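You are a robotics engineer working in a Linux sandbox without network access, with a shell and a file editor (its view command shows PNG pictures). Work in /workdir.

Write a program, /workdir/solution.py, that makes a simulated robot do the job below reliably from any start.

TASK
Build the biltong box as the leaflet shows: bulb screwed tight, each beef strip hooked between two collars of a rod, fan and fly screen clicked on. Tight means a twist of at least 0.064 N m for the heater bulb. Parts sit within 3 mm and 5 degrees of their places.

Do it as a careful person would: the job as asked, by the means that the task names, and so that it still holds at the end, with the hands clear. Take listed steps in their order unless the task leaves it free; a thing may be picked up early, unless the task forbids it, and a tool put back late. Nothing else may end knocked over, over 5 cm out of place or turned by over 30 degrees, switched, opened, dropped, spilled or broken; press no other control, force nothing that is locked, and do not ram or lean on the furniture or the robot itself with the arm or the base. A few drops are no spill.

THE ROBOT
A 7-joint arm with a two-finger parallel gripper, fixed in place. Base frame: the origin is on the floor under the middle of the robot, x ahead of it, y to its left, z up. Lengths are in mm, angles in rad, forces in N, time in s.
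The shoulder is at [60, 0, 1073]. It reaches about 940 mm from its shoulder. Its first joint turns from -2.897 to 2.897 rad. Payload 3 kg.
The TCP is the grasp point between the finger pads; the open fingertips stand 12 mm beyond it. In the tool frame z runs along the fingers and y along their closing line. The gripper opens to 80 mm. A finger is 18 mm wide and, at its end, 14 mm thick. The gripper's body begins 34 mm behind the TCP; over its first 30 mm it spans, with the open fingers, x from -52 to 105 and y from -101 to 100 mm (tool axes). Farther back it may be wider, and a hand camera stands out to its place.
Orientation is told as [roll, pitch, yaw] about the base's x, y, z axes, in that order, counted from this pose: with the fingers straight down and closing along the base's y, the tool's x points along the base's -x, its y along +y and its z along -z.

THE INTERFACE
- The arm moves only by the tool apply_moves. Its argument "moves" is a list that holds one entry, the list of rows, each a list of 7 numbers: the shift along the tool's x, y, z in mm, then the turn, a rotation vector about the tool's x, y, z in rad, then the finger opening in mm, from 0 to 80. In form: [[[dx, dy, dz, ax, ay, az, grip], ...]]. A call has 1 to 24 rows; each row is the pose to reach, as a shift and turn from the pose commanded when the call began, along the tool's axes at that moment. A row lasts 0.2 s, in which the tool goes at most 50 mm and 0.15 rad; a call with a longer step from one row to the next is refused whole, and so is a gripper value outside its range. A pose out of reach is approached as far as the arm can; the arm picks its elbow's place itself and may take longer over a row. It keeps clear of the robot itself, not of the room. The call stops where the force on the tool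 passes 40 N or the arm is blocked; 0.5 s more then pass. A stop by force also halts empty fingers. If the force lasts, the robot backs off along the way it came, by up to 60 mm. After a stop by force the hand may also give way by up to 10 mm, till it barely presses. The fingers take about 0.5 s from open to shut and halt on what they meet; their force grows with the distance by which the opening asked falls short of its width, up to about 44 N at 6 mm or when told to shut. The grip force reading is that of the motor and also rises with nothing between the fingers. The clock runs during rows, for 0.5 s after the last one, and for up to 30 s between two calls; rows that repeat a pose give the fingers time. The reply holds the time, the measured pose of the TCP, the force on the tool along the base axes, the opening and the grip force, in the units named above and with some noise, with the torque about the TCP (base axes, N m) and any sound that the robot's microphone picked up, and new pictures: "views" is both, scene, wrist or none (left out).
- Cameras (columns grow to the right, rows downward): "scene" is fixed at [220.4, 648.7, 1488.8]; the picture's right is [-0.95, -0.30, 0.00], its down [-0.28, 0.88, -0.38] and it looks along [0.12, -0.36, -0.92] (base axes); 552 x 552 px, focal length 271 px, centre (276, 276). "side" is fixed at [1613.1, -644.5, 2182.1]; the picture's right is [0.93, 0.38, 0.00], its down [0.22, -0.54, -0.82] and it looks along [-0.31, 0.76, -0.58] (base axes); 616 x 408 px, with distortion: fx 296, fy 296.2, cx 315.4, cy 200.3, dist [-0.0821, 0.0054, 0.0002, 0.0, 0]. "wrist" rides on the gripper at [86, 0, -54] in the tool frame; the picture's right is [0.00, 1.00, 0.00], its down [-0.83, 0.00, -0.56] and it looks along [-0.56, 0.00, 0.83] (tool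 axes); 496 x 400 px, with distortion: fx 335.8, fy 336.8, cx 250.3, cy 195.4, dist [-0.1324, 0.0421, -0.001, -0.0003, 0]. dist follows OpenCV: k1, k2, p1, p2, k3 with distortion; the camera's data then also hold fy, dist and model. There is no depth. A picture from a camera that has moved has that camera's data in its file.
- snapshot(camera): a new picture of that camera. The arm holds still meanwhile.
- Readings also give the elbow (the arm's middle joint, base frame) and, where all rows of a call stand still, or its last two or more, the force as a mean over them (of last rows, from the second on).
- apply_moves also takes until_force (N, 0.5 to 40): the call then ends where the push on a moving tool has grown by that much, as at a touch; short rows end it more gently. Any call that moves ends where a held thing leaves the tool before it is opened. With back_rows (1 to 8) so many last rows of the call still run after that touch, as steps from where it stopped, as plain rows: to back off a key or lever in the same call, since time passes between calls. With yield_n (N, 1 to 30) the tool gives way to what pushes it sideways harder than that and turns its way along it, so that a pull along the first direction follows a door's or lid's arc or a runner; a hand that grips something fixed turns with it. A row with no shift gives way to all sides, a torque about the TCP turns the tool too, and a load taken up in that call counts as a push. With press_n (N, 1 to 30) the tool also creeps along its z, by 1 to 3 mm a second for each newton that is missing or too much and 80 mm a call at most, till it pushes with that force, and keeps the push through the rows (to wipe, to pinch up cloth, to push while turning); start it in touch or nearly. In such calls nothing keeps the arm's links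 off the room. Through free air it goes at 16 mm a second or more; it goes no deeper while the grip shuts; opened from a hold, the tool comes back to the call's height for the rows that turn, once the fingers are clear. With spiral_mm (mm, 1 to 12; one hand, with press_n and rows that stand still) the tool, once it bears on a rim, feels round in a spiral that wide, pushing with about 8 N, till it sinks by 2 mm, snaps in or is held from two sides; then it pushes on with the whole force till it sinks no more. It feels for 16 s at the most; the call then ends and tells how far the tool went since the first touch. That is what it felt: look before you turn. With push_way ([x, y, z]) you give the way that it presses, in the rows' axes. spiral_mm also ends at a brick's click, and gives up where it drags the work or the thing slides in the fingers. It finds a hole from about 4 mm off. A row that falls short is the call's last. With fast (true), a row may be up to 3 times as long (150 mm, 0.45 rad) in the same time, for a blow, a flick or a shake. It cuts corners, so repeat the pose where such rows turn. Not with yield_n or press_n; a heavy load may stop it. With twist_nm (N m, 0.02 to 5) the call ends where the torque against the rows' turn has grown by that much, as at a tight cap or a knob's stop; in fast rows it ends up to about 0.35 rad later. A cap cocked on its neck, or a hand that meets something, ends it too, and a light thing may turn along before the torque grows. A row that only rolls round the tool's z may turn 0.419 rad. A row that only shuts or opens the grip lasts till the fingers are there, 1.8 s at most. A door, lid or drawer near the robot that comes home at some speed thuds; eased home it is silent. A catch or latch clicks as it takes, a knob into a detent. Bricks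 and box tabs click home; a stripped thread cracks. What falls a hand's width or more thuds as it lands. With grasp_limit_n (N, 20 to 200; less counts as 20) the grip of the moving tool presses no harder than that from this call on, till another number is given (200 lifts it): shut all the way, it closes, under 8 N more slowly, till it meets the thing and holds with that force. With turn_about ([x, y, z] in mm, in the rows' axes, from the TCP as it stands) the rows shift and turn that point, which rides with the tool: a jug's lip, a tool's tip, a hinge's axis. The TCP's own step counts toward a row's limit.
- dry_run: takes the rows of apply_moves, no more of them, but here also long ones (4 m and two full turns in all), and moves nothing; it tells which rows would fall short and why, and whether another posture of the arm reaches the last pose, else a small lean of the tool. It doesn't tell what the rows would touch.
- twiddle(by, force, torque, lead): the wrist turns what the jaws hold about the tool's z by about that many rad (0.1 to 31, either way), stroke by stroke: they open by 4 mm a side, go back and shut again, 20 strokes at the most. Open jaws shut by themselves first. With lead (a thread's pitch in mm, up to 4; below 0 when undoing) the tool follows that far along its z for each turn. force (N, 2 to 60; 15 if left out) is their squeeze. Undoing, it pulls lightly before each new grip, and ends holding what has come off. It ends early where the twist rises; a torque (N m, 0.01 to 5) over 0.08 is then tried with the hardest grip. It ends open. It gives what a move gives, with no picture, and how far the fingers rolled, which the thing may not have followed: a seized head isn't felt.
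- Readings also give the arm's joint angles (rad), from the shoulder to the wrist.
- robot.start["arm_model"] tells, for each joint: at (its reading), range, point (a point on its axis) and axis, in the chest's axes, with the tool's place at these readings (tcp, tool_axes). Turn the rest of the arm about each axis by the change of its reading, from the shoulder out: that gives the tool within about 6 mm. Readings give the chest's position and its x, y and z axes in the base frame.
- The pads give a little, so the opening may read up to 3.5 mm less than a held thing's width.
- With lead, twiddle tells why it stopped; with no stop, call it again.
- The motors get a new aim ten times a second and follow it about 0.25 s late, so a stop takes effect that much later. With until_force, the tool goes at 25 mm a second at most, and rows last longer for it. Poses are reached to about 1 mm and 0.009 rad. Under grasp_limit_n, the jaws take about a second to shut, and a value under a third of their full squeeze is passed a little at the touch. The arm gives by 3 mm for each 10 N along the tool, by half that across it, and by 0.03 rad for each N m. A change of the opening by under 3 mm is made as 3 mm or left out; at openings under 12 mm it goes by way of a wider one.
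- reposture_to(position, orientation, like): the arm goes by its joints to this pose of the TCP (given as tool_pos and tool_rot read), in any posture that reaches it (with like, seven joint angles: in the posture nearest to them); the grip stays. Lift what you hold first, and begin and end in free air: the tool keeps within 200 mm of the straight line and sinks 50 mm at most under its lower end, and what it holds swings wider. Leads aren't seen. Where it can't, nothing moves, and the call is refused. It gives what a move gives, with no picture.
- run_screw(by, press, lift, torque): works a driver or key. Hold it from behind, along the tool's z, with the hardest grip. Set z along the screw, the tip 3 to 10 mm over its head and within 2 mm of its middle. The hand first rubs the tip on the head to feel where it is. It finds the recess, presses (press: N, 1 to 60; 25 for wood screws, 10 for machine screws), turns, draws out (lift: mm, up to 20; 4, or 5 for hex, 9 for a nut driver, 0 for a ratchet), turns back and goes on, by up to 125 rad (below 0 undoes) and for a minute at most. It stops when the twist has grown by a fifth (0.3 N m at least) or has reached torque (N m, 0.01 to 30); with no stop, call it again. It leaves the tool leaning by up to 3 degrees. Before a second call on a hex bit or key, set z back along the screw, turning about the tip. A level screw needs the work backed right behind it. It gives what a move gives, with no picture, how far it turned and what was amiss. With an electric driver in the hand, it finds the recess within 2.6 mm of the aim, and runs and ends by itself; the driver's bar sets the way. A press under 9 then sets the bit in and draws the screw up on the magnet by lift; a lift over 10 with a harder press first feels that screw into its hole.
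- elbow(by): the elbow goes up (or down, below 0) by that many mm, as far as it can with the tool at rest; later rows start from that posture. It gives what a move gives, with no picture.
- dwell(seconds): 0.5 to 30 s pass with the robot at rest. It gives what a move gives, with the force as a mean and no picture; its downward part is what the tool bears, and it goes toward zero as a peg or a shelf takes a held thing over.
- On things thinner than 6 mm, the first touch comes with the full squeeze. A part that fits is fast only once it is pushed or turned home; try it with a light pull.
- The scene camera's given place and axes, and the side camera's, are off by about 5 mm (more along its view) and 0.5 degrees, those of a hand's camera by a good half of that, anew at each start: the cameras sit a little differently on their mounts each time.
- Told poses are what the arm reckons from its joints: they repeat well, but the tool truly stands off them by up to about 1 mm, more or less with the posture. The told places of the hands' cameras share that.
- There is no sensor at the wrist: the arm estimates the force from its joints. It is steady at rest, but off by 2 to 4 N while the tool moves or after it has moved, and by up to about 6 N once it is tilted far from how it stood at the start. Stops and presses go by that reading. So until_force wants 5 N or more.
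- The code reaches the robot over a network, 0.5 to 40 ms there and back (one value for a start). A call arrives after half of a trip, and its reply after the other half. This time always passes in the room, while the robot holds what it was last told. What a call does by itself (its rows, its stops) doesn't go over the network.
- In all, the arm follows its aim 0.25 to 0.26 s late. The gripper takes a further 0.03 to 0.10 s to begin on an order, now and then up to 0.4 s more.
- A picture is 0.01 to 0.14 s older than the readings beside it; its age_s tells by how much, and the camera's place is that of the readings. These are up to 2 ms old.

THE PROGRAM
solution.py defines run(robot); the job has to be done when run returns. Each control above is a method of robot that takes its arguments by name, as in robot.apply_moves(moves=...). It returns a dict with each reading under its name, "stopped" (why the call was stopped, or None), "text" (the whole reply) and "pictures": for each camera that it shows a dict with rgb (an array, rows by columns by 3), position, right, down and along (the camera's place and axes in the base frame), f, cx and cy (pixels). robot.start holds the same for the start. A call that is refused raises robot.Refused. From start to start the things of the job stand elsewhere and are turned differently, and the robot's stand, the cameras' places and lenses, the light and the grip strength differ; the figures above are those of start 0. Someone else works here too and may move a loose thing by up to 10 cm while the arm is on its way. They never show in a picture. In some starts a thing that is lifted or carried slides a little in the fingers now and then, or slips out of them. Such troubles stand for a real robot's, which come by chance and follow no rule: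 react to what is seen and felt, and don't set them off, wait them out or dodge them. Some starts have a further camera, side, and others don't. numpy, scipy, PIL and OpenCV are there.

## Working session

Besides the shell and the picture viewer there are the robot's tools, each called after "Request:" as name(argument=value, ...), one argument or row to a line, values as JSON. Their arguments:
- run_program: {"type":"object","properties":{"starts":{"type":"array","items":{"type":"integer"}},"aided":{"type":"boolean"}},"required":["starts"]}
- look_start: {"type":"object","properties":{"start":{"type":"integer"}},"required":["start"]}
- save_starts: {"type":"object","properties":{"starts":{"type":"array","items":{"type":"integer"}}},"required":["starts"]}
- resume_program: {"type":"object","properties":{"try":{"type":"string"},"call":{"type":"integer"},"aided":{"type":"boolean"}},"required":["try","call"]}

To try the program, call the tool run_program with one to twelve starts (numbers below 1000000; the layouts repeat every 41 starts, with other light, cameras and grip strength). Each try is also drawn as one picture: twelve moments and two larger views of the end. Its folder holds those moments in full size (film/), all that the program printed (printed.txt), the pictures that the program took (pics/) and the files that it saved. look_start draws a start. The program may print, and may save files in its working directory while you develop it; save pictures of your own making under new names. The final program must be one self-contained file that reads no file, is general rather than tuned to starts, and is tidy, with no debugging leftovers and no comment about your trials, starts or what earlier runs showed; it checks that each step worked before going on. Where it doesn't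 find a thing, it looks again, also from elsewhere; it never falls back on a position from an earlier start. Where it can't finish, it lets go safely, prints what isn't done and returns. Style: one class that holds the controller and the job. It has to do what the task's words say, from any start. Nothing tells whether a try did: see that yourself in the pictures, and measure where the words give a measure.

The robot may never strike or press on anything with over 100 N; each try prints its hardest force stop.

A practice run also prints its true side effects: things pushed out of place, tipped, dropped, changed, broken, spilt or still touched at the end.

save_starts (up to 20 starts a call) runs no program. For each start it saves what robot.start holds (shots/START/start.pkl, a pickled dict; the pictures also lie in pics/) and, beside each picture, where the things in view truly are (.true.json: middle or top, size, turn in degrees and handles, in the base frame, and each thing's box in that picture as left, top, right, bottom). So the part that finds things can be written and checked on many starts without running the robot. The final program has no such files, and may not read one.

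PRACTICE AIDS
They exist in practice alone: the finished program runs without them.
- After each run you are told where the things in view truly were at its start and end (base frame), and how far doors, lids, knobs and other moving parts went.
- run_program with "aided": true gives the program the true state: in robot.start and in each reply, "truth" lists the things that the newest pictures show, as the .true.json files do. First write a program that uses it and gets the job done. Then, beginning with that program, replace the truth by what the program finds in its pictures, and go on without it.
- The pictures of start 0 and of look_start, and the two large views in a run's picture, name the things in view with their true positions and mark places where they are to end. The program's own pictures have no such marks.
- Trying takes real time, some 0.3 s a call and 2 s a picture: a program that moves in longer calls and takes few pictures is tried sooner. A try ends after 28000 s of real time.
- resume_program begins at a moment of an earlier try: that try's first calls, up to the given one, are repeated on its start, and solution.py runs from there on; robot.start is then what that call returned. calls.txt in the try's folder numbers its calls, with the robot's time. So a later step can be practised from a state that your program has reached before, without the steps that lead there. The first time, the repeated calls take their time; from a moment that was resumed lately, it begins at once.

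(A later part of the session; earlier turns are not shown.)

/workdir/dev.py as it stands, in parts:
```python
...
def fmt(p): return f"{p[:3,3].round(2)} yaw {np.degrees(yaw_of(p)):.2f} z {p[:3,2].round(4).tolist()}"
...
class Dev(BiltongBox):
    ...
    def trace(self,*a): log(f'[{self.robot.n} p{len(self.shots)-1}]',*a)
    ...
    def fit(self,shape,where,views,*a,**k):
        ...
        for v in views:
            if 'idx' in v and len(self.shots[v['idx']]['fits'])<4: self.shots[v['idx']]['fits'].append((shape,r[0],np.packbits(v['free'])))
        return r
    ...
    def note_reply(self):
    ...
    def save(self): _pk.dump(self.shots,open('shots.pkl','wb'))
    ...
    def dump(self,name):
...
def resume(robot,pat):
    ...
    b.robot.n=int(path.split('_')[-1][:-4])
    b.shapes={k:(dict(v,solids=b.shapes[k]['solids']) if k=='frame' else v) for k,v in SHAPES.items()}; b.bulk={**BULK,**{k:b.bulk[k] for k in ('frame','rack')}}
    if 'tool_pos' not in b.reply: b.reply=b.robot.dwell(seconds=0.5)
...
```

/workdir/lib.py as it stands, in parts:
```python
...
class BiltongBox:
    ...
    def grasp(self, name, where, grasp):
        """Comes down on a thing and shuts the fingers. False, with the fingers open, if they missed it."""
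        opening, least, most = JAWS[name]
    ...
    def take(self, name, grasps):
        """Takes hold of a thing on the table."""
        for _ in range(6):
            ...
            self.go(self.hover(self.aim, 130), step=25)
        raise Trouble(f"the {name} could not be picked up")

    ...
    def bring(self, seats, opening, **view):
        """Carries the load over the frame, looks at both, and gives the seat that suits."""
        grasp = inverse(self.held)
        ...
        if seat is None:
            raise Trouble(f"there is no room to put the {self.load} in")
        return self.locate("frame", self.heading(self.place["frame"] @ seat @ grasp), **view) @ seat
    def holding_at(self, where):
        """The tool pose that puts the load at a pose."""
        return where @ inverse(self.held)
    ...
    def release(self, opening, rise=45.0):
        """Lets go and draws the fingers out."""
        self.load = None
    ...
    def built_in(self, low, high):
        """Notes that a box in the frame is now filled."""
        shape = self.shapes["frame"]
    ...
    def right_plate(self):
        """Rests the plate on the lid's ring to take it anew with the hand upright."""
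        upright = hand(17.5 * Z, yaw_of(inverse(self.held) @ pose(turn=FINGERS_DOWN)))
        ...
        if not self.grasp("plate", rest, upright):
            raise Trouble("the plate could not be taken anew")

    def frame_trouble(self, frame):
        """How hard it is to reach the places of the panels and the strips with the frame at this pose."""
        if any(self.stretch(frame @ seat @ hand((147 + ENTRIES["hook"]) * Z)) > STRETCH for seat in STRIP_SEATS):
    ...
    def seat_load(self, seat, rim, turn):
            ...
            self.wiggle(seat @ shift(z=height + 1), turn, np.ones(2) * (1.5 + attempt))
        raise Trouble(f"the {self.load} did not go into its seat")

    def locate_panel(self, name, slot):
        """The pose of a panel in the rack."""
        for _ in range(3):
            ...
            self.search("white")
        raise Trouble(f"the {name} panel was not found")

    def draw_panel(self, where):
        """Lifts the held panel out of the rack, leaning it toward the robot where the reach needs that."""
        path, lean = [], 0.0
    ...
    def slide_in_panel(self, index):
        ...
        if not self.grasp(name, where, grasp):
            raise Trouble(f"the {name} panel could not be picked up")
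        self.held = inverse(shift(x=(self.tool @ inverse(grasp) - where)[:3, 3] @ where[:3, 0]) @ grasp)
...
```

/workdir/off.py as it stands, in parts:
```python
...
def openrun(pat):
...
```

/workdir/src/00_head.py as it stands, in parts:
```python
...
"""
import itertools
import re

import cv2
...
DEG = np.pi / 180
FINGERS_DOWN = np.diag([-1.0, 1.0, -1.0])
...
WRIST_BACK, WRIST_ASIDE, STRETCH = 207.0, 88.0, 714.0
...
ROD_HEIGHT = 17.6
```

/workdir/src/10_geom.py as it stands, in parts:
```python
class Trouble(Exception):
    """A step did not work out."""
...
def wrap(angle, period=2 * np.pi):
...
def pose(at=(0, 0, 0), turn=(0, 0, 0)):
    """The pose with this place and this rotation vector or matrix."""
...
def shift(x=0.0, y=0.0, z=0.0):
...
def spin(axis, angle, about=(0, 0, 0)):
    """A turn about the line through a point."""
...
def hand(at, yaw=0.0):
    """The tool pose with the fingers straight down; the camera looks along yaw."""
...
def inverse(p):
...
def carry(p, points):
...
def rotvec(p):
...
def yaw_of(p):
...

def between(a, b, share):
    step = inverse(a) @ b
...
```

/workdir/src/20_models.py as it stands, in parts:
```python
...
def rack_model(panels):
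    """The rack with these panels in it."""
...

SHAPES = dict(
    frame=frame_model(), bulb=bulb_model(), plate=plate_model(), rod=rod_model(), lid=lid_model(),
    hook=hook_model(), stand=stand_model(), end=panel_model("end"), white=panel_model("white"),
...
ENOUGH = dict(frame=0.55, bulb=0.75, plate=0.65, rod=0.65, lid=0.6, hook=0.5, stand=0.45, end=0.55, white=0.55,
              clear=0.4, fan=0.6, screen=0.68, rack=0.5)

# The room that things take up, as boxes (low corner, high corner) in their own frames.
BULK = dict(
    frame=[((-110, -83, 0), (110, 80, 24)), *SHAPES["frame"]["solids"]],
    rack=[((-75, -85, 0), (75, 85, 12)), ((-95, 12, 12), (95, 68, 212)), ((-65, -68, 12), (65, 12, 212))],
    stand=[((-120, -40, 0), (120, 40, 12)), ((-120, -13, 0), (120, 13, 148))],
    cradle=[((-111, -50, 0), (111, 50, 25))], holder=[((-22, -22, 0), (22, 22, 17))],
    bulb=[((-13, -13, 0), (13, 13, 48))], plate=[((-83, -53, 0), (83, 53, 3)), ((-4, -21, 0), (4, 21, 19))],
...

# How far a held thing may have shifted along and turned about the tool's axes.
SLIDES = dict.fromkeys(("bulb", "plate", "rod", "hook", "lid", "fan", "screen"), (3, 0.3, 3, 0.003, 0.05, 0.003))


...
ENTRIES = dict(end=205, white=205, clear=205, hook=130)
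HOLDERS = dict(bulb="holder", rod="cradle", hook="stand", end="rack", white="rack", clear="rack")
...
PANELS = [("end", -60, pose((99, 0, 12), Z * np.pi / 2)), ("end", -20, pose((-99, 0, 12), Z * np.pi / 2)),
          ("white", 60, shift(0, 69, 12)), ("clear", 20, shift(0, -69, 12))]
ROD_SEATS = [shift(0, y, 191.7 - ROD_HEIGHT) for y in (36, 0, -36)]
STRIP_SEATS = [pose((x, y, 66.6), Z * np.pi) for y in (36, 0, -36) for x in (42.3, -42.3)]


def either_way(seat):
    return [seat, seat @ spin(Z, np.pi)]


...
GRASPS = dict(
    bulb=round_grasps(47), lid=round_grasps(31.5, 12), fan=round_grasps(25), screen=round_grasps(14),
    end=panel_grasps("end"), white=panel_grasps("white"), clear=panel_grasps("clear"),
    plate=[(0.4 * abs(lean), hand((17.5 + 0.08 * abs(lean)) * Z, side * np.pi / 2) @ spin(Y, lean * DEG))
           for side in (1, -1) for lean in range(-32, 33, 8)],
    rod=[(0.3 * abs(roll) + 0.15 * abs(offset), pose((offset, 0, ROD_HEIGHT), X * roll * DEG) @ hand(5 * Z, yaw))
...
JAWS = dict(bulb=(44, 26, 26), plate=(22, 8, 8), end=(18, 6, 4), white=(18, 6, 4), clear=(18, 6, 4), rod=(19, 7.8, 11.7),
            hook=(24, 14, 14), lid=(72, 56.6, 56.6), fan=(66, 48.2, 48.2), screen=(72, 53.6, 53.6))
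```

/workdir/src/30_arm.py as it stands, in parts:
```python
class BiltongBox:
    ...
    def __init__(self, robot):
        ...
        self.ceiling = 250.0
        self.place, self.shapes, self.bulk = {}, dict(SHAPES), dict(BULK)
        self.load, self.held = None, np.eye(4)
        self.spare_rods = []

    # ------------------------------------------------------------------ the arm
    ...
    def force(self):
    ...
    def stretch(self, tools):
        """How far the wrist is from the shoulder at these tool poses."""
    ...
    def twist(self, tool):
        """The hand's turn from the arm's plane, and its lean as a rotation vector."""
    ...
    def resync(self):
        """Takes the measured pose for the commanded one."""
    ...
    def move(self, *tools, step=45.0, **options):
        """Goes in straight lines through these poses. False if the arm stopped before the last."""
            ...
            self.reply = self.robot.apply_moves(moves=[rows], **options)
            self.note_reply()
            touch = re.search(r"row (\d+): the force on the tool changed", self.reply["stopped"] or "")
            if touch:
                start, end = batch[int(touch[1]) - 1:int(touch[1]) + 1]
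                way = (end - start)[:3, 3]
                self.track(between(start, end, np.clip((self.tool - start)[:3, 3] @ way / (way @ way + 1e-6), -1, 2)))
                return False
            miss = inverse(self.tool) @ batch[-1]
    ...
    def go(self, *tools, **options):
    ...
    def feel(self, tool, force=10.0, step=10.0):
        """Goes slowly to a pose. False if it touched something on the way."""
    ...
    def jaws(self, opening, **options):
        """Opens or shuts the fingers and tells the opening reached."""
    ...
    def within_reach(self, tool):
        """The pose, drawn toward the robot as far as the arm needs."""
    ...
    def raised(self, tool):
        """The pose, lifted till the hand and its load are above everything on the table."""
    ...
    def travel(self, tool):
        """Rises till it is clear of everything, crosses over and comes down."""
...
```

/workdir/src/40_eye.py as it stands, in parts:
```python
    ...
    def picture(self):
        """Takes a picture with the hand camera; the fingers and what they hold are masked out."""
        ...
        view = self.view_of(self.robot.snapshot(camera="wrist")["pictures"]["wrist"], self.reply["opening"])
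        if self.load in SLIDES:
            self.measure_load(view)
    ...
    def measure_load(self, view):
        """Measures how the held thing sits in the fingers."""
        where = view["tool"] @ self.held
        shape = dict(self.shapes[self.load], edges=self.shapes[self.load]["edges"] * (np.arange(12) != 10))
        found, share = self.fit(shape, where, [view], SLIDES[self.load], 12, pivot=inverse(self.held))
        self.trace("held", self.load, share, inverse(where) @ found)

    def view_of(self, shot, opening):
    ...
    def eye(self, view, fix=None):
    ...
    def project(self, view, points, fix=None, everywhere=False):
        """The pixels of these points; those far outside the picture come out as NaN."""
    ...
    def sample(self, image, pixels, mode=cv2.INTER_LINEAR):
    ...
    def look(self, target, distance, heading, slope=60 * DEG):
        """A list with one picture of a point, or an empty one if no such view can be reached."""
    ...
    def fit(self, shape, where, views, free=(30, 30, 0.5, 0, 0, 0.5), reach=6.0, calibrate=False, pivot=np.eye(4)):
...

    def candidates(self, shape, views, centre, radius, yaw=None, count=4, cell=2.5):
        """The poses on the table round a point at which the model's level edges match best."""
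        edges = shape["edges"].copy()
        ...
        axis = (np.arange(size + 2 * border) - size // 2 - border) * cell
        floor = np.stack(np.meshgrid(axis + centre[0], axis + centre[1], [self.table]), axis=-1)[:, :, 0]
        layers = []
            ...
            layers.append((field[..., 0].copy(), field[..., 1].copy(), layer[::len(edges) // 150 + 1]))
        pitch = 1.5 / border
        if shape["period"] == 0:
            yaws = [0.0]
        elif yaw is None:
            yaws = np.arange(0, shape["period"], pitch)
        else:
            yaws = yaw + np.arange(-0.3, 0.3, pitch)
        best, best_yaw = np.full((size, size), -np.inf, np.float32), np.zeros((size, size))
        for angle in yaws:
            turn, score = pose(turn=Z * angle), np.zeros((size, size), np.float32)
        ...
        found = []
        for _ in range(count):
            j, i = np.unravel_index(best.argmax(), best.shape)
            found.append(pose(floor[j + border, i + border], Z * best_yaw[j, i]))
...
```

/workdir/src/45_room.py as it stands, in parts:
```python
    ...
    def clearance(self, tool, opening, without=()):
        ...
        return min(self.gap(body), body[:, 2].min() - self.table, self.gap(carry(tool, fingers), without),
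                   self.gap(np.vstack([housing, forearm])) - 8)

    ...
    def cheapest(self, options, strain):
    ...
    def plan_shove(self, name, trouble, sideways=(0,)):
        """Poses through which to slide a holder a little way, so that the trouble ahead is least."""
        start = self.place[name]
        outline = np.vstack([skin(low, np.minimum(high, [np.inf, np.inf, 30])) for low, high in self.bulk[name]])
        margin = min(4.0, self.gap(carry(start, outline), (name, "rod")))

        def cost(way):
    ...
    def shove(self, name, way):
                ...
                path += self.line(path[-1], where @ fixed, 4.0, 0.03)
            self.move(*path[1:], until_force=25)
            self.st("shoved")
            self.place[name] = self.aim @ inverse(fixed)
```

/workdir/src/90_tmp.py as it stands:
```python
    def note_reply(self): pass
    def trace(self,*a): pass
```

View /workdir/v/m.png

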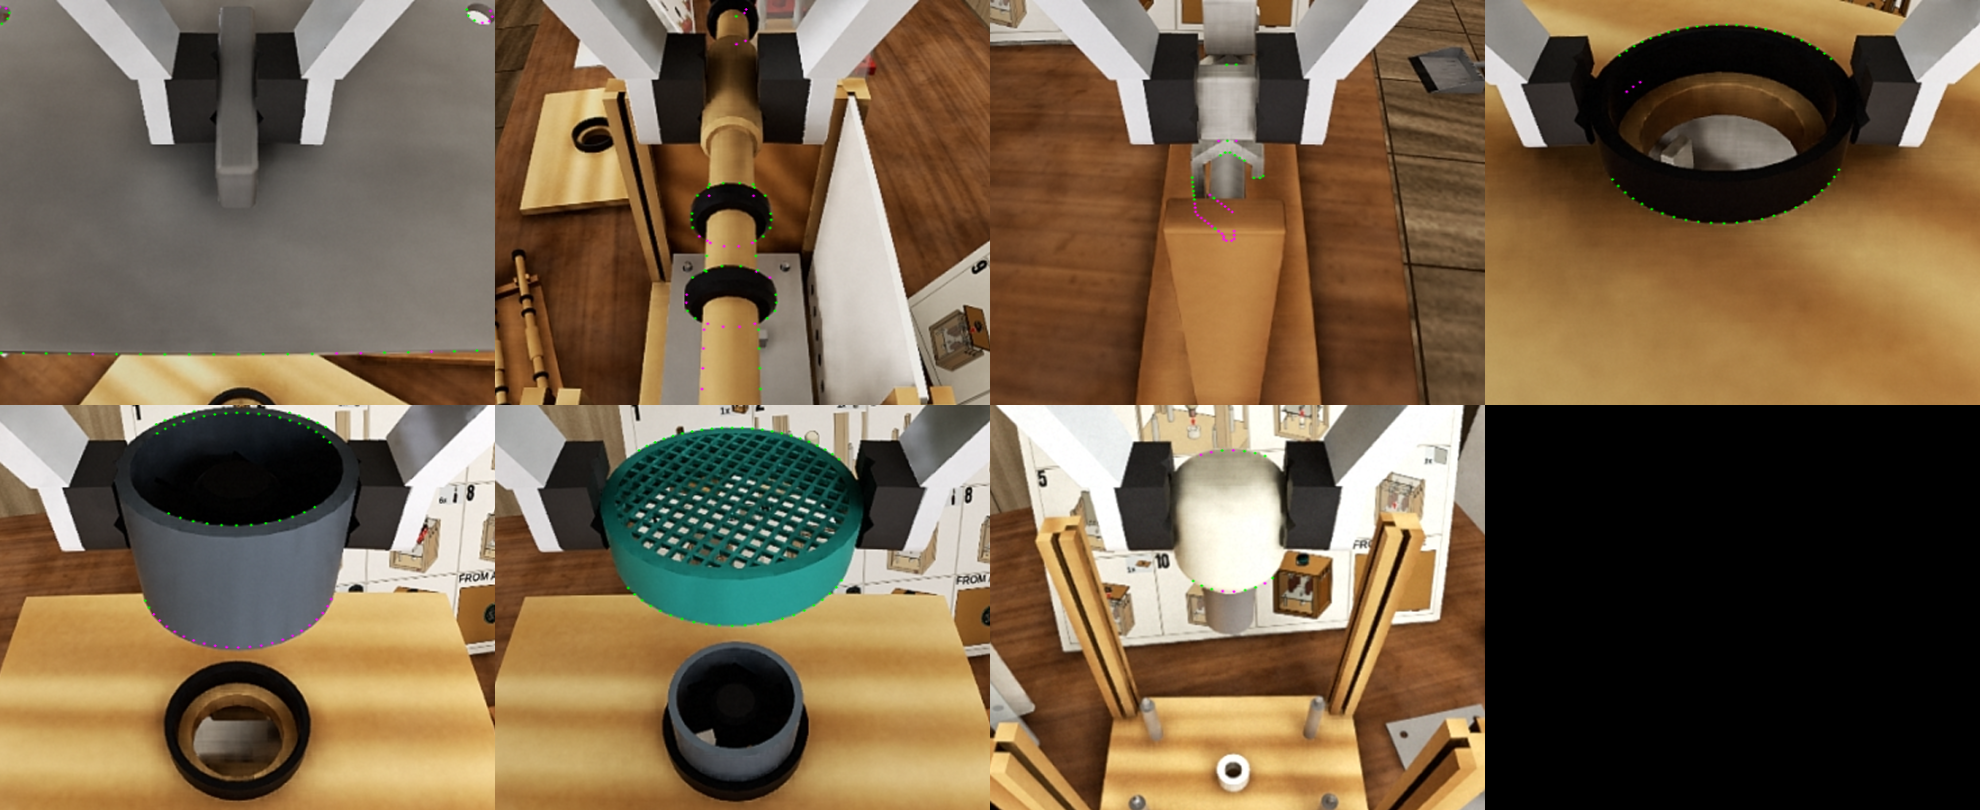

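```bash
cd /workdir && cp -r src src_v1 && python3 - <<'E'
def sub(p,a,b):
    s=open(p).read(); assert a in s,(p,a); open(p,'w').write(s.replace(a,b))
# ---- models
sub('src/20_models.py','''# How far a held thing may have shifted along and turned about the tool's axes.
SLIDES = dict.fromkeys(("bulb", "plate", "rod", "hook", "lid", "fan", "screen"), (3, 0.3, 3, 0.003, 0.05, 0.003))
''','''# The things that the camera sees well enough in the fingers to tell whether they have slid.
WATCHED = ("bulb", "plate", "rod", "hook", "lid", "fan", "screen")
''')
sub('src/20_models.py','''STRIP_SEATS = [pose((x, y, 66.6), Z * np.pi) for y in (36, 0, -36) for x in (42.3, -42.3)]
''','''STRIP_SEATS = [pose((x, y, 66.6), Z * np.pi) for y in (36, 0, -36) for x in (42.3, -42.3)]
BULB_SEATS = [pose(27.7 * Z, Z * side * np.pi / 2) for side in (1, -1)]

# The way by which a hook comes off its bar, in its own frame.
UNHOOK = [shift(z=11.5), shift(y=15, z=11.5), shift(y=15, z=30)]
''')
# ---- arm
sub('src/30_arm.py','''        self.place, self.shapes, self.bulk = {}, dict(SHAPES), dict(BULK)
        self.load, self.held = None, np.eye(4)
        self.spare_rods = []
''','''        self.place, self.bulk = {}, dict(BULK)
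        self.shapes = dict(SHAPES, rack=rack_model(PANELS))
        self.load, self.held = None, np.eye(4)
        self.origin = self.goal = None
        self.spare_rods, self.shoved = [], set()
        self.snaps = 0
''')
sub('src/30_arm.py','''            self.note_reply()
''','''            self.note_reply()
            self.snaps += bool(re.search(r"heard:.*(snap|click)", self.reply["text"]))
            if self.load and ("left the tool" in (self.reply["stopped"] or "")
                              or self.reply["opening"] < JAWS[self.load][1] - 4):
                self.resync()
                raise Trouble(f"the {self.unload()} slipped out of the fingers")
''')
# ---- eye
sub('src/40_eye.py','''        if self.load in SLIDES:''','''        if self.load in WATCHED:''')
sub('src/40_eye.py','''        """Measures how the held thing sits in the fingers."""
        where = view["tool"] @ self.held
        shape = dict(self.shapes[self.load], edges=self.shapes[self.load]["edges"] * (np.arange(12) != 10))
        found, share = self.fit(shape, where, [view], SLIDES[self.load], 12, pivot=inverse(self.held))
        self.trace("held", self.load, share, inverse(where) @ found)
''','''        """Notes how far the held thing has slid down or swung in the fingers."""
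        shape = dict(self.shapes[self.load], edges=self.shapes[self.load]["edges"] * (np.arange(12) != 10))
        best, change = 0.35, np.eye(4)
        for drop, swing in itertools.product((0, 3, 6), (0, -0.08, 0.08)):
            guess = view["tool"] @ pose(drop * Z, swing * Y) @ self.held
            found, share = self.fit(shape, guess, [view], (0.3, 0.5, 4, 0, 0.03, 0), 8, pivot=inverse(self.held))
            if drop == swing == 0: first = share
            if (share := share - 0.012 * drop - abs(swing)) > best:
                best, change = share, inverse(view["tool"]) @ found @ inverse(self.held)
        drop, swing = change[2, 3], rotvec(change)[1]
        self.trace("held", self.load, first, best, drop, swing / DEG)
        self.held = pose(Z * drop * (abs(drop) > 1.6), Y * swing * (abs(swing) > 0.04)) @ self.held
''')
sub('src/40_eye.py','''    def candidates(self, shape, views, centre, radius, yaw=None, count=4, cell=2.5):
        """The poses on the table round a point at which the model's level edges match best."""''','''    def candidates(self, shape, views, centre, radius, cell):
        """The poses round a point, and at its height, at which the model's level edges match best."""''')
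sub('src/40_eye.py','''axis + centre[1], [self.table])''','''axis + centre[1], [centre[2]])''')
sub('src/40_eye.py','''        pitch = 1.5 / border
        if shape["period"] == 0:
            yaws = [0.0]
        elif yaw is None:
            yaws = np.arange(0, shape["period"], pitch)
        else:
            yaws = yaw + np.arange(-0.3, 0.3, pitch)
''','')
sub('src/40_eye.py','''        for angle in yaws:''','''        for angle in np.arange(0, shape["period"] + 1e-6, 1.5 / border):''')
sub('src/40_eye.py','''        for _ in range(count):
            j, i''','''        for _ in range(8):
            j, i''')
# ---- room
sub('src/45_room.py','forearm])) - 8)','forearm])) - 5)')
sub('src/45_room.py','''        start = self.place[name]
        outline''','''        start = self.place[name]
        if name in self.shoved and trouble(start) < np.inf:
            return []
        outline''')
sub('src/45_room.py','''            self.move(*path[1:], until_force=25)
            self.st("shoved")
            self.place[name] = self.aim @ inverse(fixed)''','''            self.shoved.add(name)
            try:
                self.move(*path[1:], until_force=25)
            finally:
                self.st("shoved")
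                self.place[name] = self.aim @ inverse(fixed)
                self.origin = self.aim @ self.held''')
E
cat > src/50_find.py <<'E'

    # ------------------------------------------------------------------ finding things

    def polar(self, azimuth, radius, height=0.0):
        return np.r_[self.shoulder[:2] + radius * np.array([np.cos(azimuth), np.sin(azimuth)]), self.table + height]

    def distance(self, where):
        return np.linalg.norm(where[:2, 3] - self.shoulder[:2])

    def refit(self, name, where, views, free=None, reach=8.0):
        """A thing's pose near where it was thought to be, and the share of its edges that were seen."""
        shape = self.shapes[name]
        found, share = self.fit(shape, where, views, free or (30, 30, 0, 0, 0, 0.5 * (shape["period"] > 0)), reach)
        if reach > 4 or share > ENOUGH[name] - 0.2: self.trace(name, share, found)
        return found, share

    def spot(self, name, views, centre, radius):
        """All poses round a point at which the pictures show a thing of this kind, the best first."""
        guesses = self.candidates(self.shapes[name], views, centre, radius, 5 if name == "frame" else 2.5)
        found = []
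        for where, share in sorted((self.refit(name, g, views, reach=4) for g in guesses), key=lambda pair: -pair[1]):
            if share >= ENOUGH[name] and all(apart(where, other) > 20 for other in found):
                found.append(where)
        return found

    def find_frame(self):
        """Sweeps the table for the frame and calibrates the camera on it. Gives the far and the close pictures."""
        first, views = self.azimuth(self.tool[:3, 3]), []
        for turn, radius in ((0, 600), (30, 600), (-30, 600), (60, 600), (-60, 600), (0, 760), (0, 430), (-95, 600)):
            azimuth = np.clip(first + turn * DEG, -85 * DEG, 85 * DEG)
            views += self.look(self.polar(azimuth, radius), 660, azimuth, 68 * DEG)
            found = self.spot("frame", views[-2:], self.polar(azimuth, radius), 480)
            if found:
                break
        else:
            raise Trouble("the frame was not found")
        where, close = found[0], []
        middle = carry(where, 112 * Z)
        for heading, distance, slope in ((0, 400, 50), (0, 360, 80), (85, 360, 72), (170, 380, 75), (-80, 360, 72),
                                         (-40, 380, 55)):
            close += self.look(middle, distance, self.azimuth(middle) + heading * DEG, slope * DEG)
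        where = self.refit("frame", where, close)[0]
        for _ in range(2):
            where, share = self.fit(self.shapes["frame"], where, close, (30, 30, 0.3, 0, 0, 0.5), 5, calibrate=True)
        self.trace("calibrated", share, self.camera_fix, where)
        if share < 0.75:
            self.camera_fix = np.zeros(6)
            raise Trouble("the camera could not be calibrated on the frame")
        self.place["frame"] = where
        return views, close

    def redness(self, where, views):
        """How clearly the pictures show the red switch where a frame with this pose would have it."""
        patch = carry(where, [(x, -83, z) for x in (64, 67, 70, 73, 76) for z in (9, 12, 15)])
        best = 0.0
        for view in views:
            if carry(inverse(where), view["told"][:3, 3])[1] < -100:
                red, green, _ = np.median(self.sample(view["rgb"], self.project(view, patch)), axis=0)
                best = max(best, (red - green) / (red + green + 30))
        return best

    def face_front(self, views):
        """Turns the frame's pose so that its -y side is the one with the switch."""
        both = either_way(self.place["frame"])
        for side in sorted(both, key=lambda p: self.redness(p, views)):
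            reds = [self.redness(p, views) for p in both]
            if max(reds) > 0.55 and 0.1 < min(reds) < max(reds) - 0.2:
                break
            views = views + self.look(carry(side, (70, -83, 10)), 330, yaw_of(side) + 90 * DEG, 60 * DEG)
        reds = [self.redness(p, views) for p in both]
        self.trace("red", np.array(reds))
        if max(reds) < max(0.4, min(reds) + 0.1):
            raise Trouble("the front of the frame was not found")
        self.place["frame"] = both[int(np.argmax(reds))]

    def overview(self, shift_by=0.0):
        """Pictures of the table round the frame."""
        frame, views = self.place["frame"], []
        for turn, farther in ((-32, -20), (-18, -110), (0, -130), (30, -40), (20, 120)):
            azimuth = min(self.azimuth(frame[:3, 3]) + (turn + shift_by) * DEG, 88 * DEG)
            views += self.look(self.polar(azimuth, self.distance(frame) + farther, 40), 470, azimuth, 66 * DEG)
        return views

    def note(self, name, found):
        """Keeps the place of a thing, and that of its holder."""
        where = found[0]
        if name in self.place and self.shapes[name]["period"] == np.pi:
            where = max(either_way(where), key=lambda p: p[:3, 0] @ self.place[name][:3, 0])
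        elif name == "stand":
            where = max(either_way(where), key=lambda p: self.distance(p @ shift(x=1)))
        if name == "bulb":
            self.place["holder"] = where
        if name == "rod" and (len(found) > len(self.spare_rods) or "cradle" not in self.place):
            cradle = self.place["cradle"] = pose(np.mean(found, axis=0)[:3, 3], where[:3, :3])
            where, *others = sorted(found, key=lambda rod: -apart(rod, self.place["frame"]))
            self.spare_rods = [inverse(cradle) @ rod for rod in others]
        self.place[name] = where

    def survey(self):
        """Finds the frame and all the parts."""
        far, close = self.find_frame()
        self.face_front(far + close)
        views = far + self.overview()
        names = ("bulb", "plate", "rack", "rod", "stand", "lid", "fan", "screen")
        for name in names:
            found = self.spot(name, views, self.place["frame"][:3, 3], 480)
            if found:
                self.note(name, found)
        for name in names:
            if name not in self.place:
                self.search(name)

    def search(self, name):
        """Looks for a thing round its last place, then all over the table."""
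        last = self.place.get(name)
        heights = [self.table] + [self.table + 6.7 - ROD_HEIGHT] * (name == "rod")
        for nearby, turn in [(True, 0), (True, 50)] * (last is not None) + [(False, 0), (False, 14), (False, -14)]:
            centre = (last if nearby else self.place["frame"])[:3, 3]
            if nearby:
                middle = centre + self.bulk[name][-1][1][2] / 2 * Z
                views = self.look(middle, 420, self.azimuth(centre) + turn * DEG, 72 * DEG)
            else:
                views = self.overview(turn)
            for height in [centre[2]] * bool(centre[2] > self.table + 5) + heights:
                found = self.spot(name, views, np.r_[centre[:2], height], 170 if nearby else 520)
                if found:
                    return self.note(name, found)
        raise Trouble(f"the {name} was not found")

    def confirm(self, name):
        """Takes a picture to check a thing's place. False if it had to be corrected by much."""
        where = self.place[name]
        seen, share = self.refit(name, where, [self.picture()])
        if share < ENOUGH[name]:
            self.search(name)
            return False
        self.place[name] = seen
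        return apart(seen, where) < 6

    def locate(self, name, heading, back=60.0, height=330.0):
        """Looks down on a thing with the hand upright, and gives its pose."""
        for attempt in range(4):
            self.travel(self.raised(hand(carry(self.place[name], (height + 25 * attempt) * Z), heading) @ shift(x=back)))
            if self.confirm(name):
                return self.place[name]
        raise Trouble(f"the {name} could not be located")
E
cat > src/60_hand.py <<'E'

    # ------------------------------------------------------------------ taking and letting go

    def hover(self, tool, height):
        return self.within_reach(shift(z=height) @ tool)

    def heading(self, tool):
        return self.azimuth(tool[:3, 3]) + self.twist(tool)[0]

    def holding_at(self, where):
        """The tool pose that puts the load at a pose."""
        return where @ inverse(self.held)

    def height_over(self, where):
        return (inverse(where) @ self.tool @ self.held)[2, 3]

    def grasp(self, name, where, grasp):
        """Comes down on a thing and shuts the fingers. False, with the fingers open, if they missed it."""
        opening, least, most = JAWS[name]
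        target = where @ grasp
        self.jaws(opening)
        if not self.feel(shift(z=max(0.0, self.table + 13.5 - target[2, 3])) @ target):
            self.trace("missed", name, self.reply["stopped"])
            return False
        if not least - 4 < self.jaws(0, grasp_limit_n=20 if name == "bulb" else 200) < most + 1.5:
            self.trace("missed", name, self.reply["opening"])
            self.jaws(opening)
            return False
        miss = inverse(target) @ self.tool
        self.load, self.held = name, inverse(grasp @ pose(miss[:3, 3] * [1, 0, 1], rotvec(miss) * Y))
        if self.shapes[name]["period"] == 0:
            self.held = self.held @ spin(Z, yaw_of(inverse(self.held) @ pose(turn=FINGERS_DOWN)))
        self.origin = self.aim @ self.held
        self.place.pop(name, None)
        self.st("took", name)
        return True

    def take(self, name, grasps):
        """Takes hold of a thing on the table."""
        for attempt in range(6):
            if name not in self.place:
                self.search(name)
            grasp = self.choose(name, self.place[name], grasps, JAWS[name][0])
            self.grip = 80.0
            self.travel(self.hover(self.place[name] @ grasp, 130 + 10 * attempt))
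            if self.confirm(name):
                if self.grasp(name, self.place[name], grasp):
                    return
                grasps = [(cost + 6 * (other is grasp), other) for cost, other in grasps]
                self.go(self.hover(self.aim, 130), step=25)
        raise Trouble(f"the {name} could not be picked up")

    def lift(self):
        self.go(self.hover(self.aim, 40), step=12)

    def bring(self, seats, opening, **view):
        """Carries the load over the frame, looks at both, and gives the seat that suits."""
        grasp = inverse(self.held)
        seat = self.best_seat(self.load, seats, grasp, opening)[1]
        if seat is None:
            raise Trouble(f"there is no room to put the {self.load} in")
        self.goal = self.locate("frame", self.heading(self.place["frame"] @ seat @ grasp), **view) @ seat
        return self.goal

    def come_over(self, where):
        """Carries the load to a pose from above, the last of the way by feel."""
        tool = self.holding_at(where)
        self.travel(self.hover(tool, np.clip(self.raised(tool)[2, 3] - tool[2, 3], 0, 25)))
        if self.load in WATCHED:
            self.picture()
        self.feel(self.holding_at(where))

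    def stir(self, where, half, sway, along):
        """Stirs the load, which meets a rim at this pose and is twice half long, so that it drops in."""
        path = []
        for k in range(41):
            one, other, lengthwise = sway * np.sin(2 * np.pi * k / np.array([8.0, 5.7, 13.3]))
            path.append(where @ pose((along * lengthwise, (one + other) / 2, 2 - 3.5 * k / 40), Z * (one - other) / half / 2))
        self.move(*map(self.holding_at, path + [where @ shift(z=-1.5)]))

    def lower_into(self, seat, slack, half):
        """Lowers the load till it rests within slack of its seat, stirring it in where it meets a rim."""
        for attempt in range(5):
            if self.feel(self.holding_at(seat @ shift(z=-8)), 7, 3):
                break
            height = self.height_over(seat)
            self.st("seat", attempt, height)
            if height < slack:
                return
            self.stir(seat @ shift(z=height), half, 2.0 + attempt, 0.8)
        raise Trouble(f"the {self.load} did not go into its seat")

    def slide_down(self, seat, depth):
        """Feeds the held panel into grooves of this depth and lets it down to their bottom."""
        mouth = seat @ shift(z=depth)
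        self.come_over(mouth @ shift(z=6))
        for attempt in range(6):
            if self.feel(self.holding_at(mouth @ shift(z=-14)), 6, 2):
                break
            height = self.height_over(mouth)
            self.st("mouth", attempt, height)
            self.stir(mouth @ shift(z=height), self.bulk[self.load][0][1][0], 2.2 + 0.5 * attempt, 0.25 * attempt)
        else:
            raise Trouble(f"the {self.load} panel did not enter its grooves")
        for _ in range(3):
            if self.feel(self.holding_at(seat @ shift(z=12)), 12):
                break
            self.st("down", self.height_over(seat))
        touched = not self.feel(self.holding_at(seat @ shift(z=-8)), 8, 2)
        self.st("bottom", self.height_over(seat))
        if not touched or self.height_over(seat) > 10:
            raise Trouble(f"the {self.load} panel did not come to the bottom of its grooves")

    def hook_on(self, seat):
        """Hangs the held strip over a rod or the stand's bar."""
        for way in UNHOOK[::-1]:
            if not self.feel(self.holding_at(seat @ way), 7, 10 if way is UNHOOK[-1] else 4):
                self.st("hook on", way)
        touched = not self.feel(self.holding_at(seat @ shift(z=-7)), 6, 2)
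        self.st("hung", self.height_over(seat))
        if not touched or self.height_over(seat) > 3.5:
            self.unhook(seat)
            raise Trouble("the hook did not catch")

    def unhook(self, where):
        for way in UNHOOK:
            if not self.feel(self.holding_at(where @ way), 8, 4):
                self.st("unhook", way)

    def unload(self):
        """Notes that the load has left the fingers, and where it is likely to lie. Gives its name."""
        name, last, self.load = self.load, self.tool @ self.held, None
        near = [p for p in (self.origin, self.goal) if p is not None and apart(p, last) < 30]
        self.place[name] = near[-1] if near else pose([*last[:2, 3], self.table], Z * yaw_of(last))
        return name

    def release(self, opening):
        """Lets go and draws the fingers out."""
        self.unload()
        self.jaws(opening)
        self.go(self.within_reach(self.aim @ shift(z=-45)), step=15)

    def put_back(self):
        """Returns the load to where it was taken from."""
        name, self.goal = self.load, None
        self.feel(self.raised(self.aim), 20)
        if name == "hook":
            self.come_over(self.origin @ UNHOOK[-1])
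            self.hook_on(self.origin)
        elif HOLDERS.get(name) == "rack":
            self.slide_down(self.origin, 30)
        else:
            self.come_over(self.origin @ shift(z=30))
            self.feel(self.holding_at(self.origin @ shift(z=-8)), 7, 3)
        self.release(JAWS[name][0])

    def clear_hand(self):
        """Puts down what the hand holds, at worst on whatever is below it, and rises."""
        if self.load:
            with contextlib.suppress(Trouble):
                self.put_back()
        if self.load:
            with contextlib.suppress(Trouble):
                self.feel(shift(z=self.table - self.aim[2, 3]) @ self.aim, 7)
                self.release(JAWS[self.load][0])
        self.feel(self.raised(self.aim), 20)

    def sits(self, name):
        """Whether the thing that has just left the hand is seen at its goal."""
        if self.goal is None or self.place.get(name) is not self.goal:
            return False
        self.grip = 80.0
        self.go(self.hover(self.aim, 60))
        views, middle = [self.picture()], carry(self.goal, np.mean(self.bulk[name][0], axis=0))
        for turn in (None, 0.0, 1.0):
            if turn is not None:
                views = self.look(middle, 300, self.azimuth(middle) + turn, 72 * DEG)
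            found, share = self.fit(self.shapes[name], self.goal, views, (2, 2, 2, 0.02, 0.02, 0.03), 6)
            self.trace("sits", name, share, inverse(self.goal) @ found)
            if share > SEATED[name] and np.linalg.norm(carry(found @ inverse(self.goal), middle) - middle) < 4.5:
                del self.place[name]
                return True
        return False

    def built_in(self, low, high):
        """Notes that a box in the frame is now filled."""
        shape = self.shapes["frame"]
        self.shapes["frame"] = dict(shape, solids=np.vstack([shape["solids"], [(low, high)]]))
        self.bulk["frame"] = self.bulk["frame"] + [(low, high)]
E
cat > src/70_job.py <<'E'

    # ------------------------------------------------------------------ the steps of the leaflet

    def set_bulb(self):
        self.take("bulb", GRASPS["bulb"])
        self.lift()
        seat = self.bring(BULB_SEATS, 36)
        self.come_over(seat @ shift(z=135))
        self.feel(self.holding_at(seat @ shift(z=25)), 15)
        self.picture()
        self.lower_into(seat, 8, 200)
        self.release(36)
        return self.sits("bulb")

    def tighten_bulb(self):
        """Screws the bulb down in strokes short enough for the hand to stay clear of the posts."""
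        grasp = hand(47.5 * Z)
        seat = min(BULB_SEATS, key=lambda s: abs(self.twist(self.place["frame"] @ s @ grasp)[0]))
        home = self.locate("frame", self.heading(self.place["frame"] @ seat @ grasp)) @ seat @ grasp
        self.grip = 36.0
        self.travel(self.hover(home, 135))
        if not self.feel(home, 15):
            raise Trouble("the hand met something on its way to the bulb")
        stops = 0
        for _ in range(60):
            self.go(home @ spin(Z, -0.3))
            self.reply = self.robot.twiddle(by=0.58, force=15, torque=0.078, lead=2.5)
            self.resync()
            self.st("tw")
            self.grip = max(34.0, self.reply["opening"])
            stops = stops + 1 if "twist" in (self.reply["stopped"] or "") else 0
            if stops == 3 or self.reply["stopped"] and not stops:
                break
        self.go(home)
        self.jaws(44)
        self.feel(self.hover(home, 45), 15)
        self.goal = self.place["bulb"] = home @ inverse(grasp) @ shift(z=-6.5)
        return self.sits("bulb") and stops == 3

    def right_plate(self):
        """Rests the plate on the lid's ring to take it anew with the hand upright."""
        upright = hand(17.5 * Z, yaw_of(inverse(self.held) @ pose(turn=FINGERS_DOWN)))
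        lid = self.locate("lid", self.azimuth(self.place["lid"][:3, 3]), 0.0, 260.0)
        rest = min((lid @ pose(28 * Z, Z * k * np.pi / 6) for k in range(12)),
                   key=lambda where: self.strain(where @ upright, 22) + self.strain(self.holding_at(where), 22))
        self.come_over(rest @ shift(z=35))
        self.lower_into(rest, 6, 83)
        self.origin = rest
        self.unload()
        self.jaws(22)
        self.go(shift(z=4) @ self.aim, rest @ shift(z=4) @ upright)
        if not self.grasp("plate", rest, upright):
            raise Trouble("the plate could not be taken anew")
        self.lift()

    def frame_trouble(self, frame):
        """How hard it is to reach the places of the panels and the strips with the frame at this pose."""
        if any(self.stretch(frame @ seat @ hand((147 + ENTRIES["hook"]) * Z)) > STRETCH for seat in STRIP_SEATS):
            return np.inf
        return sum(self.cheapest(GRASPS[kind], lambda g: self.best_seat(kind, either_way(seat), g, 16)[0])[0]
                   for kind, _, seat in PANELS)

    def lay_plate(self):
        seats = either_way(shift(z=74.5))
        self.take("plate", GRASPS["plate"])
        self.lift()
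        if self.best_seat("plate", seats, inverse(self.held), 22)[0] > 20:
            self.right_plate()
        seat = self.bring(seats, 22, back=20.0, height=420.0)
        self.come_over(seat @ shift(z=160))
        self.feel(self.holding_at(seat @ shift(z=14)), 15)
        self.lower_into(seat, 4.5, 83)
        self.origin = seat
        self.shove("frame", self.plan_shove("frame", self.frame_trouble, range(-42, 43, 14)))
        self.goal = self.origin
        self.release(22)
        return self.sits("plate")

    def locate_panel(self, name, slot):
        """The pose of a panel in the rack."""
        self.grip = 80.0
        for _ in range(3):
            rack = self.place["rack"]
            top = carry(rack, (0, slot, 170))
            views = self.look(top, 300, yaw_of(rack) + 90 * DEG, 55 * DEG)
            views += self.look(top, 230, self.azimuth(top) + wrap(yaw_of(rack) - self.azimuth(top), np.pi), 65 * DEG)
            seen, share = self.refit("rack", rack, views)
            if share < ENOUGH["rack"]:
                self.search("rack")
                continue
            self.place["rack"] = seen
            where, share = max((self.refit(name, seen @ shift(y=slot) @ spin(X, lean, 12 * Z), views,
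                                           (10, 2, 0, 0.03, 0, 0.02)) for lean in (0, -0.03, 0.03)), key=lambda pair: pair[1])
            if share >= ENOUGH[name]:
                return where
        raise Trouble(f"the {name} panel was not found")

    def draw_panel(self):
        """Lifts the held panel out of the rack, leaning it toward the robot where the reach needs that."""
        path, lean = [], 0.0
        for rise in (11, 22, 33, *range(50, 251, 20)):
            for _ in range(40):
                tool = self.holding_at(self.origin @ spin(X, lean, 212 * Z) @ shift(z=rise))
                if self.stretch(tool) <= STRETCH or rise <= 33:
                    break
                lean += DEG
            path.append(tool)
        self.go(*path)

    def slide_in_panel(self, index):
        (name, slot, side), *rest = PANELS[index:]
        grasps = [self.seated(kind, GRASPS[kind], either_way(seat), 16) for kind, _, seat in PANELS[index:]]

        def rack_trouble(rack):
            total = 0.0
            for (kind, y, _), options in zip(rest, grasps[1:]):
                total += self.best_grasp(kind, rack @ shift(y=y), options, 18)[0] if total < np.inf else 0.0
            return total

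        self.place.pop(name, None)
        self.stock_rack(PANELS[index:])
        where = self.locate_panel(name, slot)
        grasp = self.choose(name, where, grasps[0], 18)
        way = self.plan_shove("rack", rack_trouble)
        self.travel(shift(z=33) @ where @ grasp)
        if not self.grasp(name, where, grasp):
            raise Trouble(f"the {name} panel could not be picked up")
        self.shove("rack", way)
        self.draw_panel()
        self.stock_rack(rest)
        self.slide_down(self.bring(either_way(side), 14, back=70.0), 200)
        self.release(16)
        return self.sits(name)

    def stock_rack(self, panels):
        """Notes which panels stand in the rack."""
        self.shapes["rack"] = rack_model(panels)
        self.bulk["rack"] = rack_bulk(panels)

    def lay_rod(self, seat):
        seats = either_way(seat)
        if "rod" not in self.place and self.spare_rods:
            self.place["rod"] = self.place["cradle"] @ self.spare_rods.pop(0)
        self.take("rod", GRASPS["rod"])
        self.shove("cradle", self.plan_shove("cradle", lambda cradle: sum(
            self.best_grasp("rod", cradle @ rod, GRASPS["rod"], 19)[0] for rod in self.spare_rods)))
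        self.lift()
        rolled = [self.held @ spin(X, roll * DEG, ROD_HEIGHT * Z) for roll in range(-36, 37, 3)]
        held = self.cheapest([(abs(held[1, 2]) / DEG * 0.5, held) for held in rolled],
                             lambda held: self.best_seat("rod", seats, inverse(held), 16)[0])[1]
        if held is not None:
            self.origin, self.held = self.holding_at(self.origin) @ held, held
        seat = self.bring(seats, 16)
        self.come_over(seat @ shift(z=32))
        self.lower_into(seat, 7, 99)
        self.release(16)
        return self.sits("rod")

    def hang_strip(self, index):
        seats, free = [STRIP_SEATS[index]], (6, 3, 0.5, 0.05, 0.02, 0.05)
        self.place.pop("hook", None)
        self.grip = 80.0
        where = self.place["stand"] @ shift(x=37 * index - 92.5)
        views = self.look(carry(where, 130 * Z), 200, yaw_of(where) - 60 * DEG, 50 * DEG)
        where = max((self.refit("hook", way, views, free) for way in either_way(where)), key=lambda pair: pair[1])[0]
        grasp = self.choose("hook", where, self.seated("hook", GRASPS["hook"], seats, 20), 24)
        self.travel(self.within_reach(where @ grasp @ shift(z=-60)))
        where, share = self.refit("hook", where, views + [self.picture()], free)
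        if share < ENOUGH["hook"]:
            self.search("stand")
            raise Trouble("the strip was not at its place")
        if not self.grasp("hook", where, grasp):
            raise Trouble("the strip could not be picked up")
        self.unhook(self.origin)
        seat = self.bring(seats, 20)
        self.come_over(seat @ shift(y=15, z=ENTRIES["hook"]))
        self.hook_on(seat)
        self.release(20)
        return self.sits("hook")

    def put_on_lid(self):
        self.grip = 80.0
        self.locate("frame", self.azimuth(self.place["frame"][:3, 3]))
        seats = either_way(shift(z=216))
        self.take("lid", self.seated("lid", GRASPS["lid"], seats, 66))
        self.lift()
        seat = self.goal = self.place["frame"] @ self.best_seat("lid", seats, inverse(self.held), 66)[1]
        self.come_over(seat @ shift(z=14))
        self.lower_into(seat, 3.5, 100)
        self.release(72)
        if not self.sits("lid"):
            return False
        self.place["lid"], self.ceiling = seat, 300.0
        return True

    def over_vent(self, height):
        """Looks at the lid and gives the pose at this height over its middle."""
        heading = self.azimuth(self.place["lid"][:3, 3])
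        return pose(carry(self.locate("lid", heading, 0.0, 130.0), height * Z), Z * heading)

    def set_on_vent(self, name):
        self.take(name, GRASPS[name])
        self.lift()
        self.snaps = 0
        seat = self.goal = self.over_vent(VENT_HEIGHTS[name])
        self.come_over(seat @ shift(z=16))
        self.lower_into(seat, 5, 200)
        self.release(72)
        return self.sits(name)

    def click_home(self, name):
        """Presses on the rim of the fan or the screen with both fingertips till it snaps in."""
        self.grip = 80.0
        top = self.over_vent(VENT_HEIGHTS[name] + self.bulk[name][0][1][2])
        self.grip = JAWS[name][1] - 16
        self.travel(top @ hand(24 * Z))
        self.feel(top @ hand(6 * Z), 6, 2)
        self.st("touch", (inverse(top) @ self.tool)[2, 3] - 12)
        while not self.snaps and self.force[2] < 36 and self.aim[2, 3] > top[2, 3] - 6:
            if not self.move(*[shift(z=-1.0) @ self.aim] * 3):
                break
        self.st("pushed", (inverse(top) @ self.tool)[2, 3] - 12)
        self.go(top @ hand(40 * Z), step=10)
        return self.snaps > 0

    # ------------------------------------------------------------------ the job

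    def steps(self):
        """Each step's name, its work, the thing that it moves and the room that it fills in the frame."""
        def panel(index, label):
            kind, _, side = PANELS[index]
            return label, partial(self.slide_in_panel, index), kind, np.sort(carry(side, BULK[kind][0]), axis=0)

        return [("finding the parts", self.survey, None, None),
                ("the bulb", self.set_bulb, "bulb", None), ("tightening the bulb", self.tighten_bulb, None, None),
                ("the drip plate", self.lay_plate, "plate", ((-83, -53, 24), (83, 53, 77))),
                panel(0, "end panel 1"), panel(1, "end panel 2"), panel(2, "the back panel"),
                *((f"rod {k + 1}", partial(self.lay_rod, seat), "rod", None) for k, seat in enumerate(ROD_SEATS)),
                *((f"strip {k + 1}", partial(self.hang_strip, k), "hook", None) for k in range(len(STRIP_SEATS))),
                panel(3, "the front panel"), ("the lid", self.put_on_lid, "lid", None),
                ("the fan", partial(self.set_on_vent, "fan"), "fan", None),
                ("clicking the fan home", partial(self.click_home, "fan"), None, None),
                ("the fly screen", partial(self.set_on_vent, "screen"), "screen", None),
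                ("clicking the fly screen home", partial(self.click_home, "screen"), None, None)]

    def persist(self, label, work, name, room):
        """Tries a step till its check shows that it worked. False if it never does."""
        for _ in range(5):
            self.goal = None
            try:
                done = work() is not False
            except Trouble as trouble:
                print(f"{label}: {trouble}")
                self.trace("TROUBLE", label, trouble)
                self.clear_hand()
                done = name is not None and self.sits(name)
            if done:
                if room is not None:
                    self.built_in(*room)
                return True
        return False
E
python3 - <<'E'
def sub(p,a,b):
    s=open(p).read(); assert a in s,(p,a); open(p,'w').write(s.replace(a,b))
sub('src/00_head.py','import itertools\nimport re\n','import contextlib\nimport itertools\nimport re\nfrom functools import partial\n')
sub('src/10_geom.py','def between(a, b, share):','''def apart(a, b):
    """The level distance between two poses."""
    return np.linalg.norm(a[:2, 3] - b[:2, 3])


def between(a, b, share):''')
sub('src/20_models.py','''    rack=[((-75, -85, 0), (75, 85, 12)), ((-95, 12, 12), (95, 68, 212)), ((-65, -68, 12), (65, 12, 212))],
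''','')
sub('src/20_models.py','''SHAPES = dict(
''','''def rack_bulk(panels):
    boxes = [((-75, -85, 0), (75, 85, 12)), ((-50, -72, 0), (50, 72, 41))]
    return boxes + [carry(shift(y=slot), BULK[kind][0]) + [-6 * Y, 6 * Y] for kind, slot, _ in panels]


SHAPES = dict(
''')
sub('src/20_models.py','''# The room that things take up''','''# The share that must be seen once it is built in.
SEATED = dict(bulb=0.6, plate=0.55, end=0.4, white=0.45, clear=0.4, rod=0.5, hook=0.35, lid=0.45, fan=0.5, screen=0.5)

# The room that things take up''')
sub('src/20_models.py','''BULB_SEATS =''','''VENT_HEIGHTS = dict(fan=18.0, screen=38.0)
BULB_SEATS =''')
sub('src/30_arm.py','''        self.place, self.bulk = {}, dict(BULK)
        self.shapes = dict(SHAPES, rack=rack_model(PANELS))
''','''        self.place, self.shapes, self.bulk = {}, dict(SHAPES), dict(BULK)
        self.stock_rack(PANELS)
''')
sub('src/90_tmp.py','    def trace(self,*a): pass','    def trace(self,*a): pass\n    def st(self,*a): pass')
sub('dev.py','''    b.shapes={k:(dict(v,solids=b.shapes[k]['solids']) if k=='frame' else v) for k,v in SHAPES.items()}; b.bulk={**BULK,**{k:b.bulk[k] for k in ('frame','rack')}}''','''    b.shapes={'rack':b.shapes['rack'],**{k:(dict(v,solids=b.shapes[k]['solids']) if k=='frame' else v) for k,v in SHAPES.items()}}; b.bulk={**BULK,**{k:b.bulk[k] for k in ('frame','rack')}}''')
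sub('dev.py',"if 'idx' in v and len(self.shots[v['idx']]['fits'])<4:","if 'idx' in v and len(self.shots[v['idx']]['fits'])<14:")
E
cat > full.py <<'E'
TAGS='survey bulb tight plate panel0 panel1 panel2 rod0 rod1 rod2 strip0 strip1 strip2 strip3 strip4 strip5 panel3 lid fan fanclick screen screenclick'.split()
def play(b,after=None,until=None):
    S=list(zip(TAGS,b.steps()))
    if after: S=S[TAGS.index(after)+1:]
    try:
        for n,st in S:
            b.tag=n
            if not b.persist(*st): print('GAVE UP',n); b.trace('GAVE UP'); break
            b.dump(n)
            if n==until: break
        else: print('DONE')
        b.clear_hand()
    finally: b.save()
E
cat full.py > exp.py; echo 'def run(robot): play(Dev(robot))' >> exp.py; ./build.sh exp.py
cat > t11.py <<'E'
from off import *
import time
for run in ['029_start0','029_start1','029_start2','029_start3']:
    b,V,st=openrun(run); k=[i for i,v in enumerate(V) if 'bulb' in v['shot']['place']][0]; F=V[k]['shot']['place']['frame']
    b.trace=lambda *a: print('  ',a[0],round(a[1],2),fmt(a[2]))
    t=time.time(); print(run); b.spot('rack',V[:1]+V[k-5:k],F[:3,3],480); print(time.time()-t)
b,V,st=openrun('027'); S=V[0]['shot']['place']['stand']
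for i in range(6):
    w=S@shift(x=37*i-92.5); out=[]
    for way in either_way(w):
        f,q=b.fit(SHAPES['hook'],way,[V[4*i]],(6,3,.5,.05,.02,.05),8); f2,q2=b.fit(SHAPES['hook'],f,V[4*i:4*i+2],(6,3,.5,.05,.02,.05),8); out+=[round(q,2),round(q2,2),carry(inverse(way)@f2,140*Z)]
    print(out)
E
python3 t11.py
```

```text
029_start0
   rack 0.61 [394.28 694.48 739.82] yaw -39.81 z [0.0, 0.0, 1.0]
3.58626651763916
029_start1
3.4019360542297363
029_start2
   rack 0.63 [240.13 709.67 739.7 ] yaw -56.27 z [0.0, 0.0, 1.0]
   rack 0.33 [206.83 687.66 739.7 ] yaw -56.21 z [0.0, 0.0, 1.0]
3.3746025562286377
029_start3
   rack 0.59 [348.02 679.18 739.89] yaw -57.10 z [0.0, 0.0, 1.0]
3.4875426292419434
[np.float64(0.74), np.float64(0.77), array([  2.76,   0.37, 139.65]), np.float64(0.65), np.float64(0.59), array([ -2.64,  -0.33, 139.84])]
[np.float64(0.79), np.float64(0.82), array([  2.56,   0.51, 139.91]), np.float64(0.73), np.float64(0.6), array([ -2.51,  -0.35, 139.9 ])]
[np.float64(0.85), np.float64(0.86), array([  2.54,   0.86, 139.79]), np.float64(0.71), np.float64(0.62), array([ -2.5 ,  -0.73, 139.76])]
[np.float64(0.83), np.float64(0.84), array([  2.68,   1.01, 139.86]), np.float64(0.69), np.float64(0.61), array([ -2.65,  -0.86, 139.78])]
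[np.float64(0.85), np.float64(0.82), array([  2.64,   1.34, 139.84]), np.float64(0.69), np.float64(0.63), array([ -2.61,  -1.2 , 139.8 ])]
[np.float64(0.82), np.float64(0.83), array([  2.57,   1.28, 139.82]), np.float64(0.7), np.float64(0.64), array([ -2.53,  -1.11, 139.81])]
```

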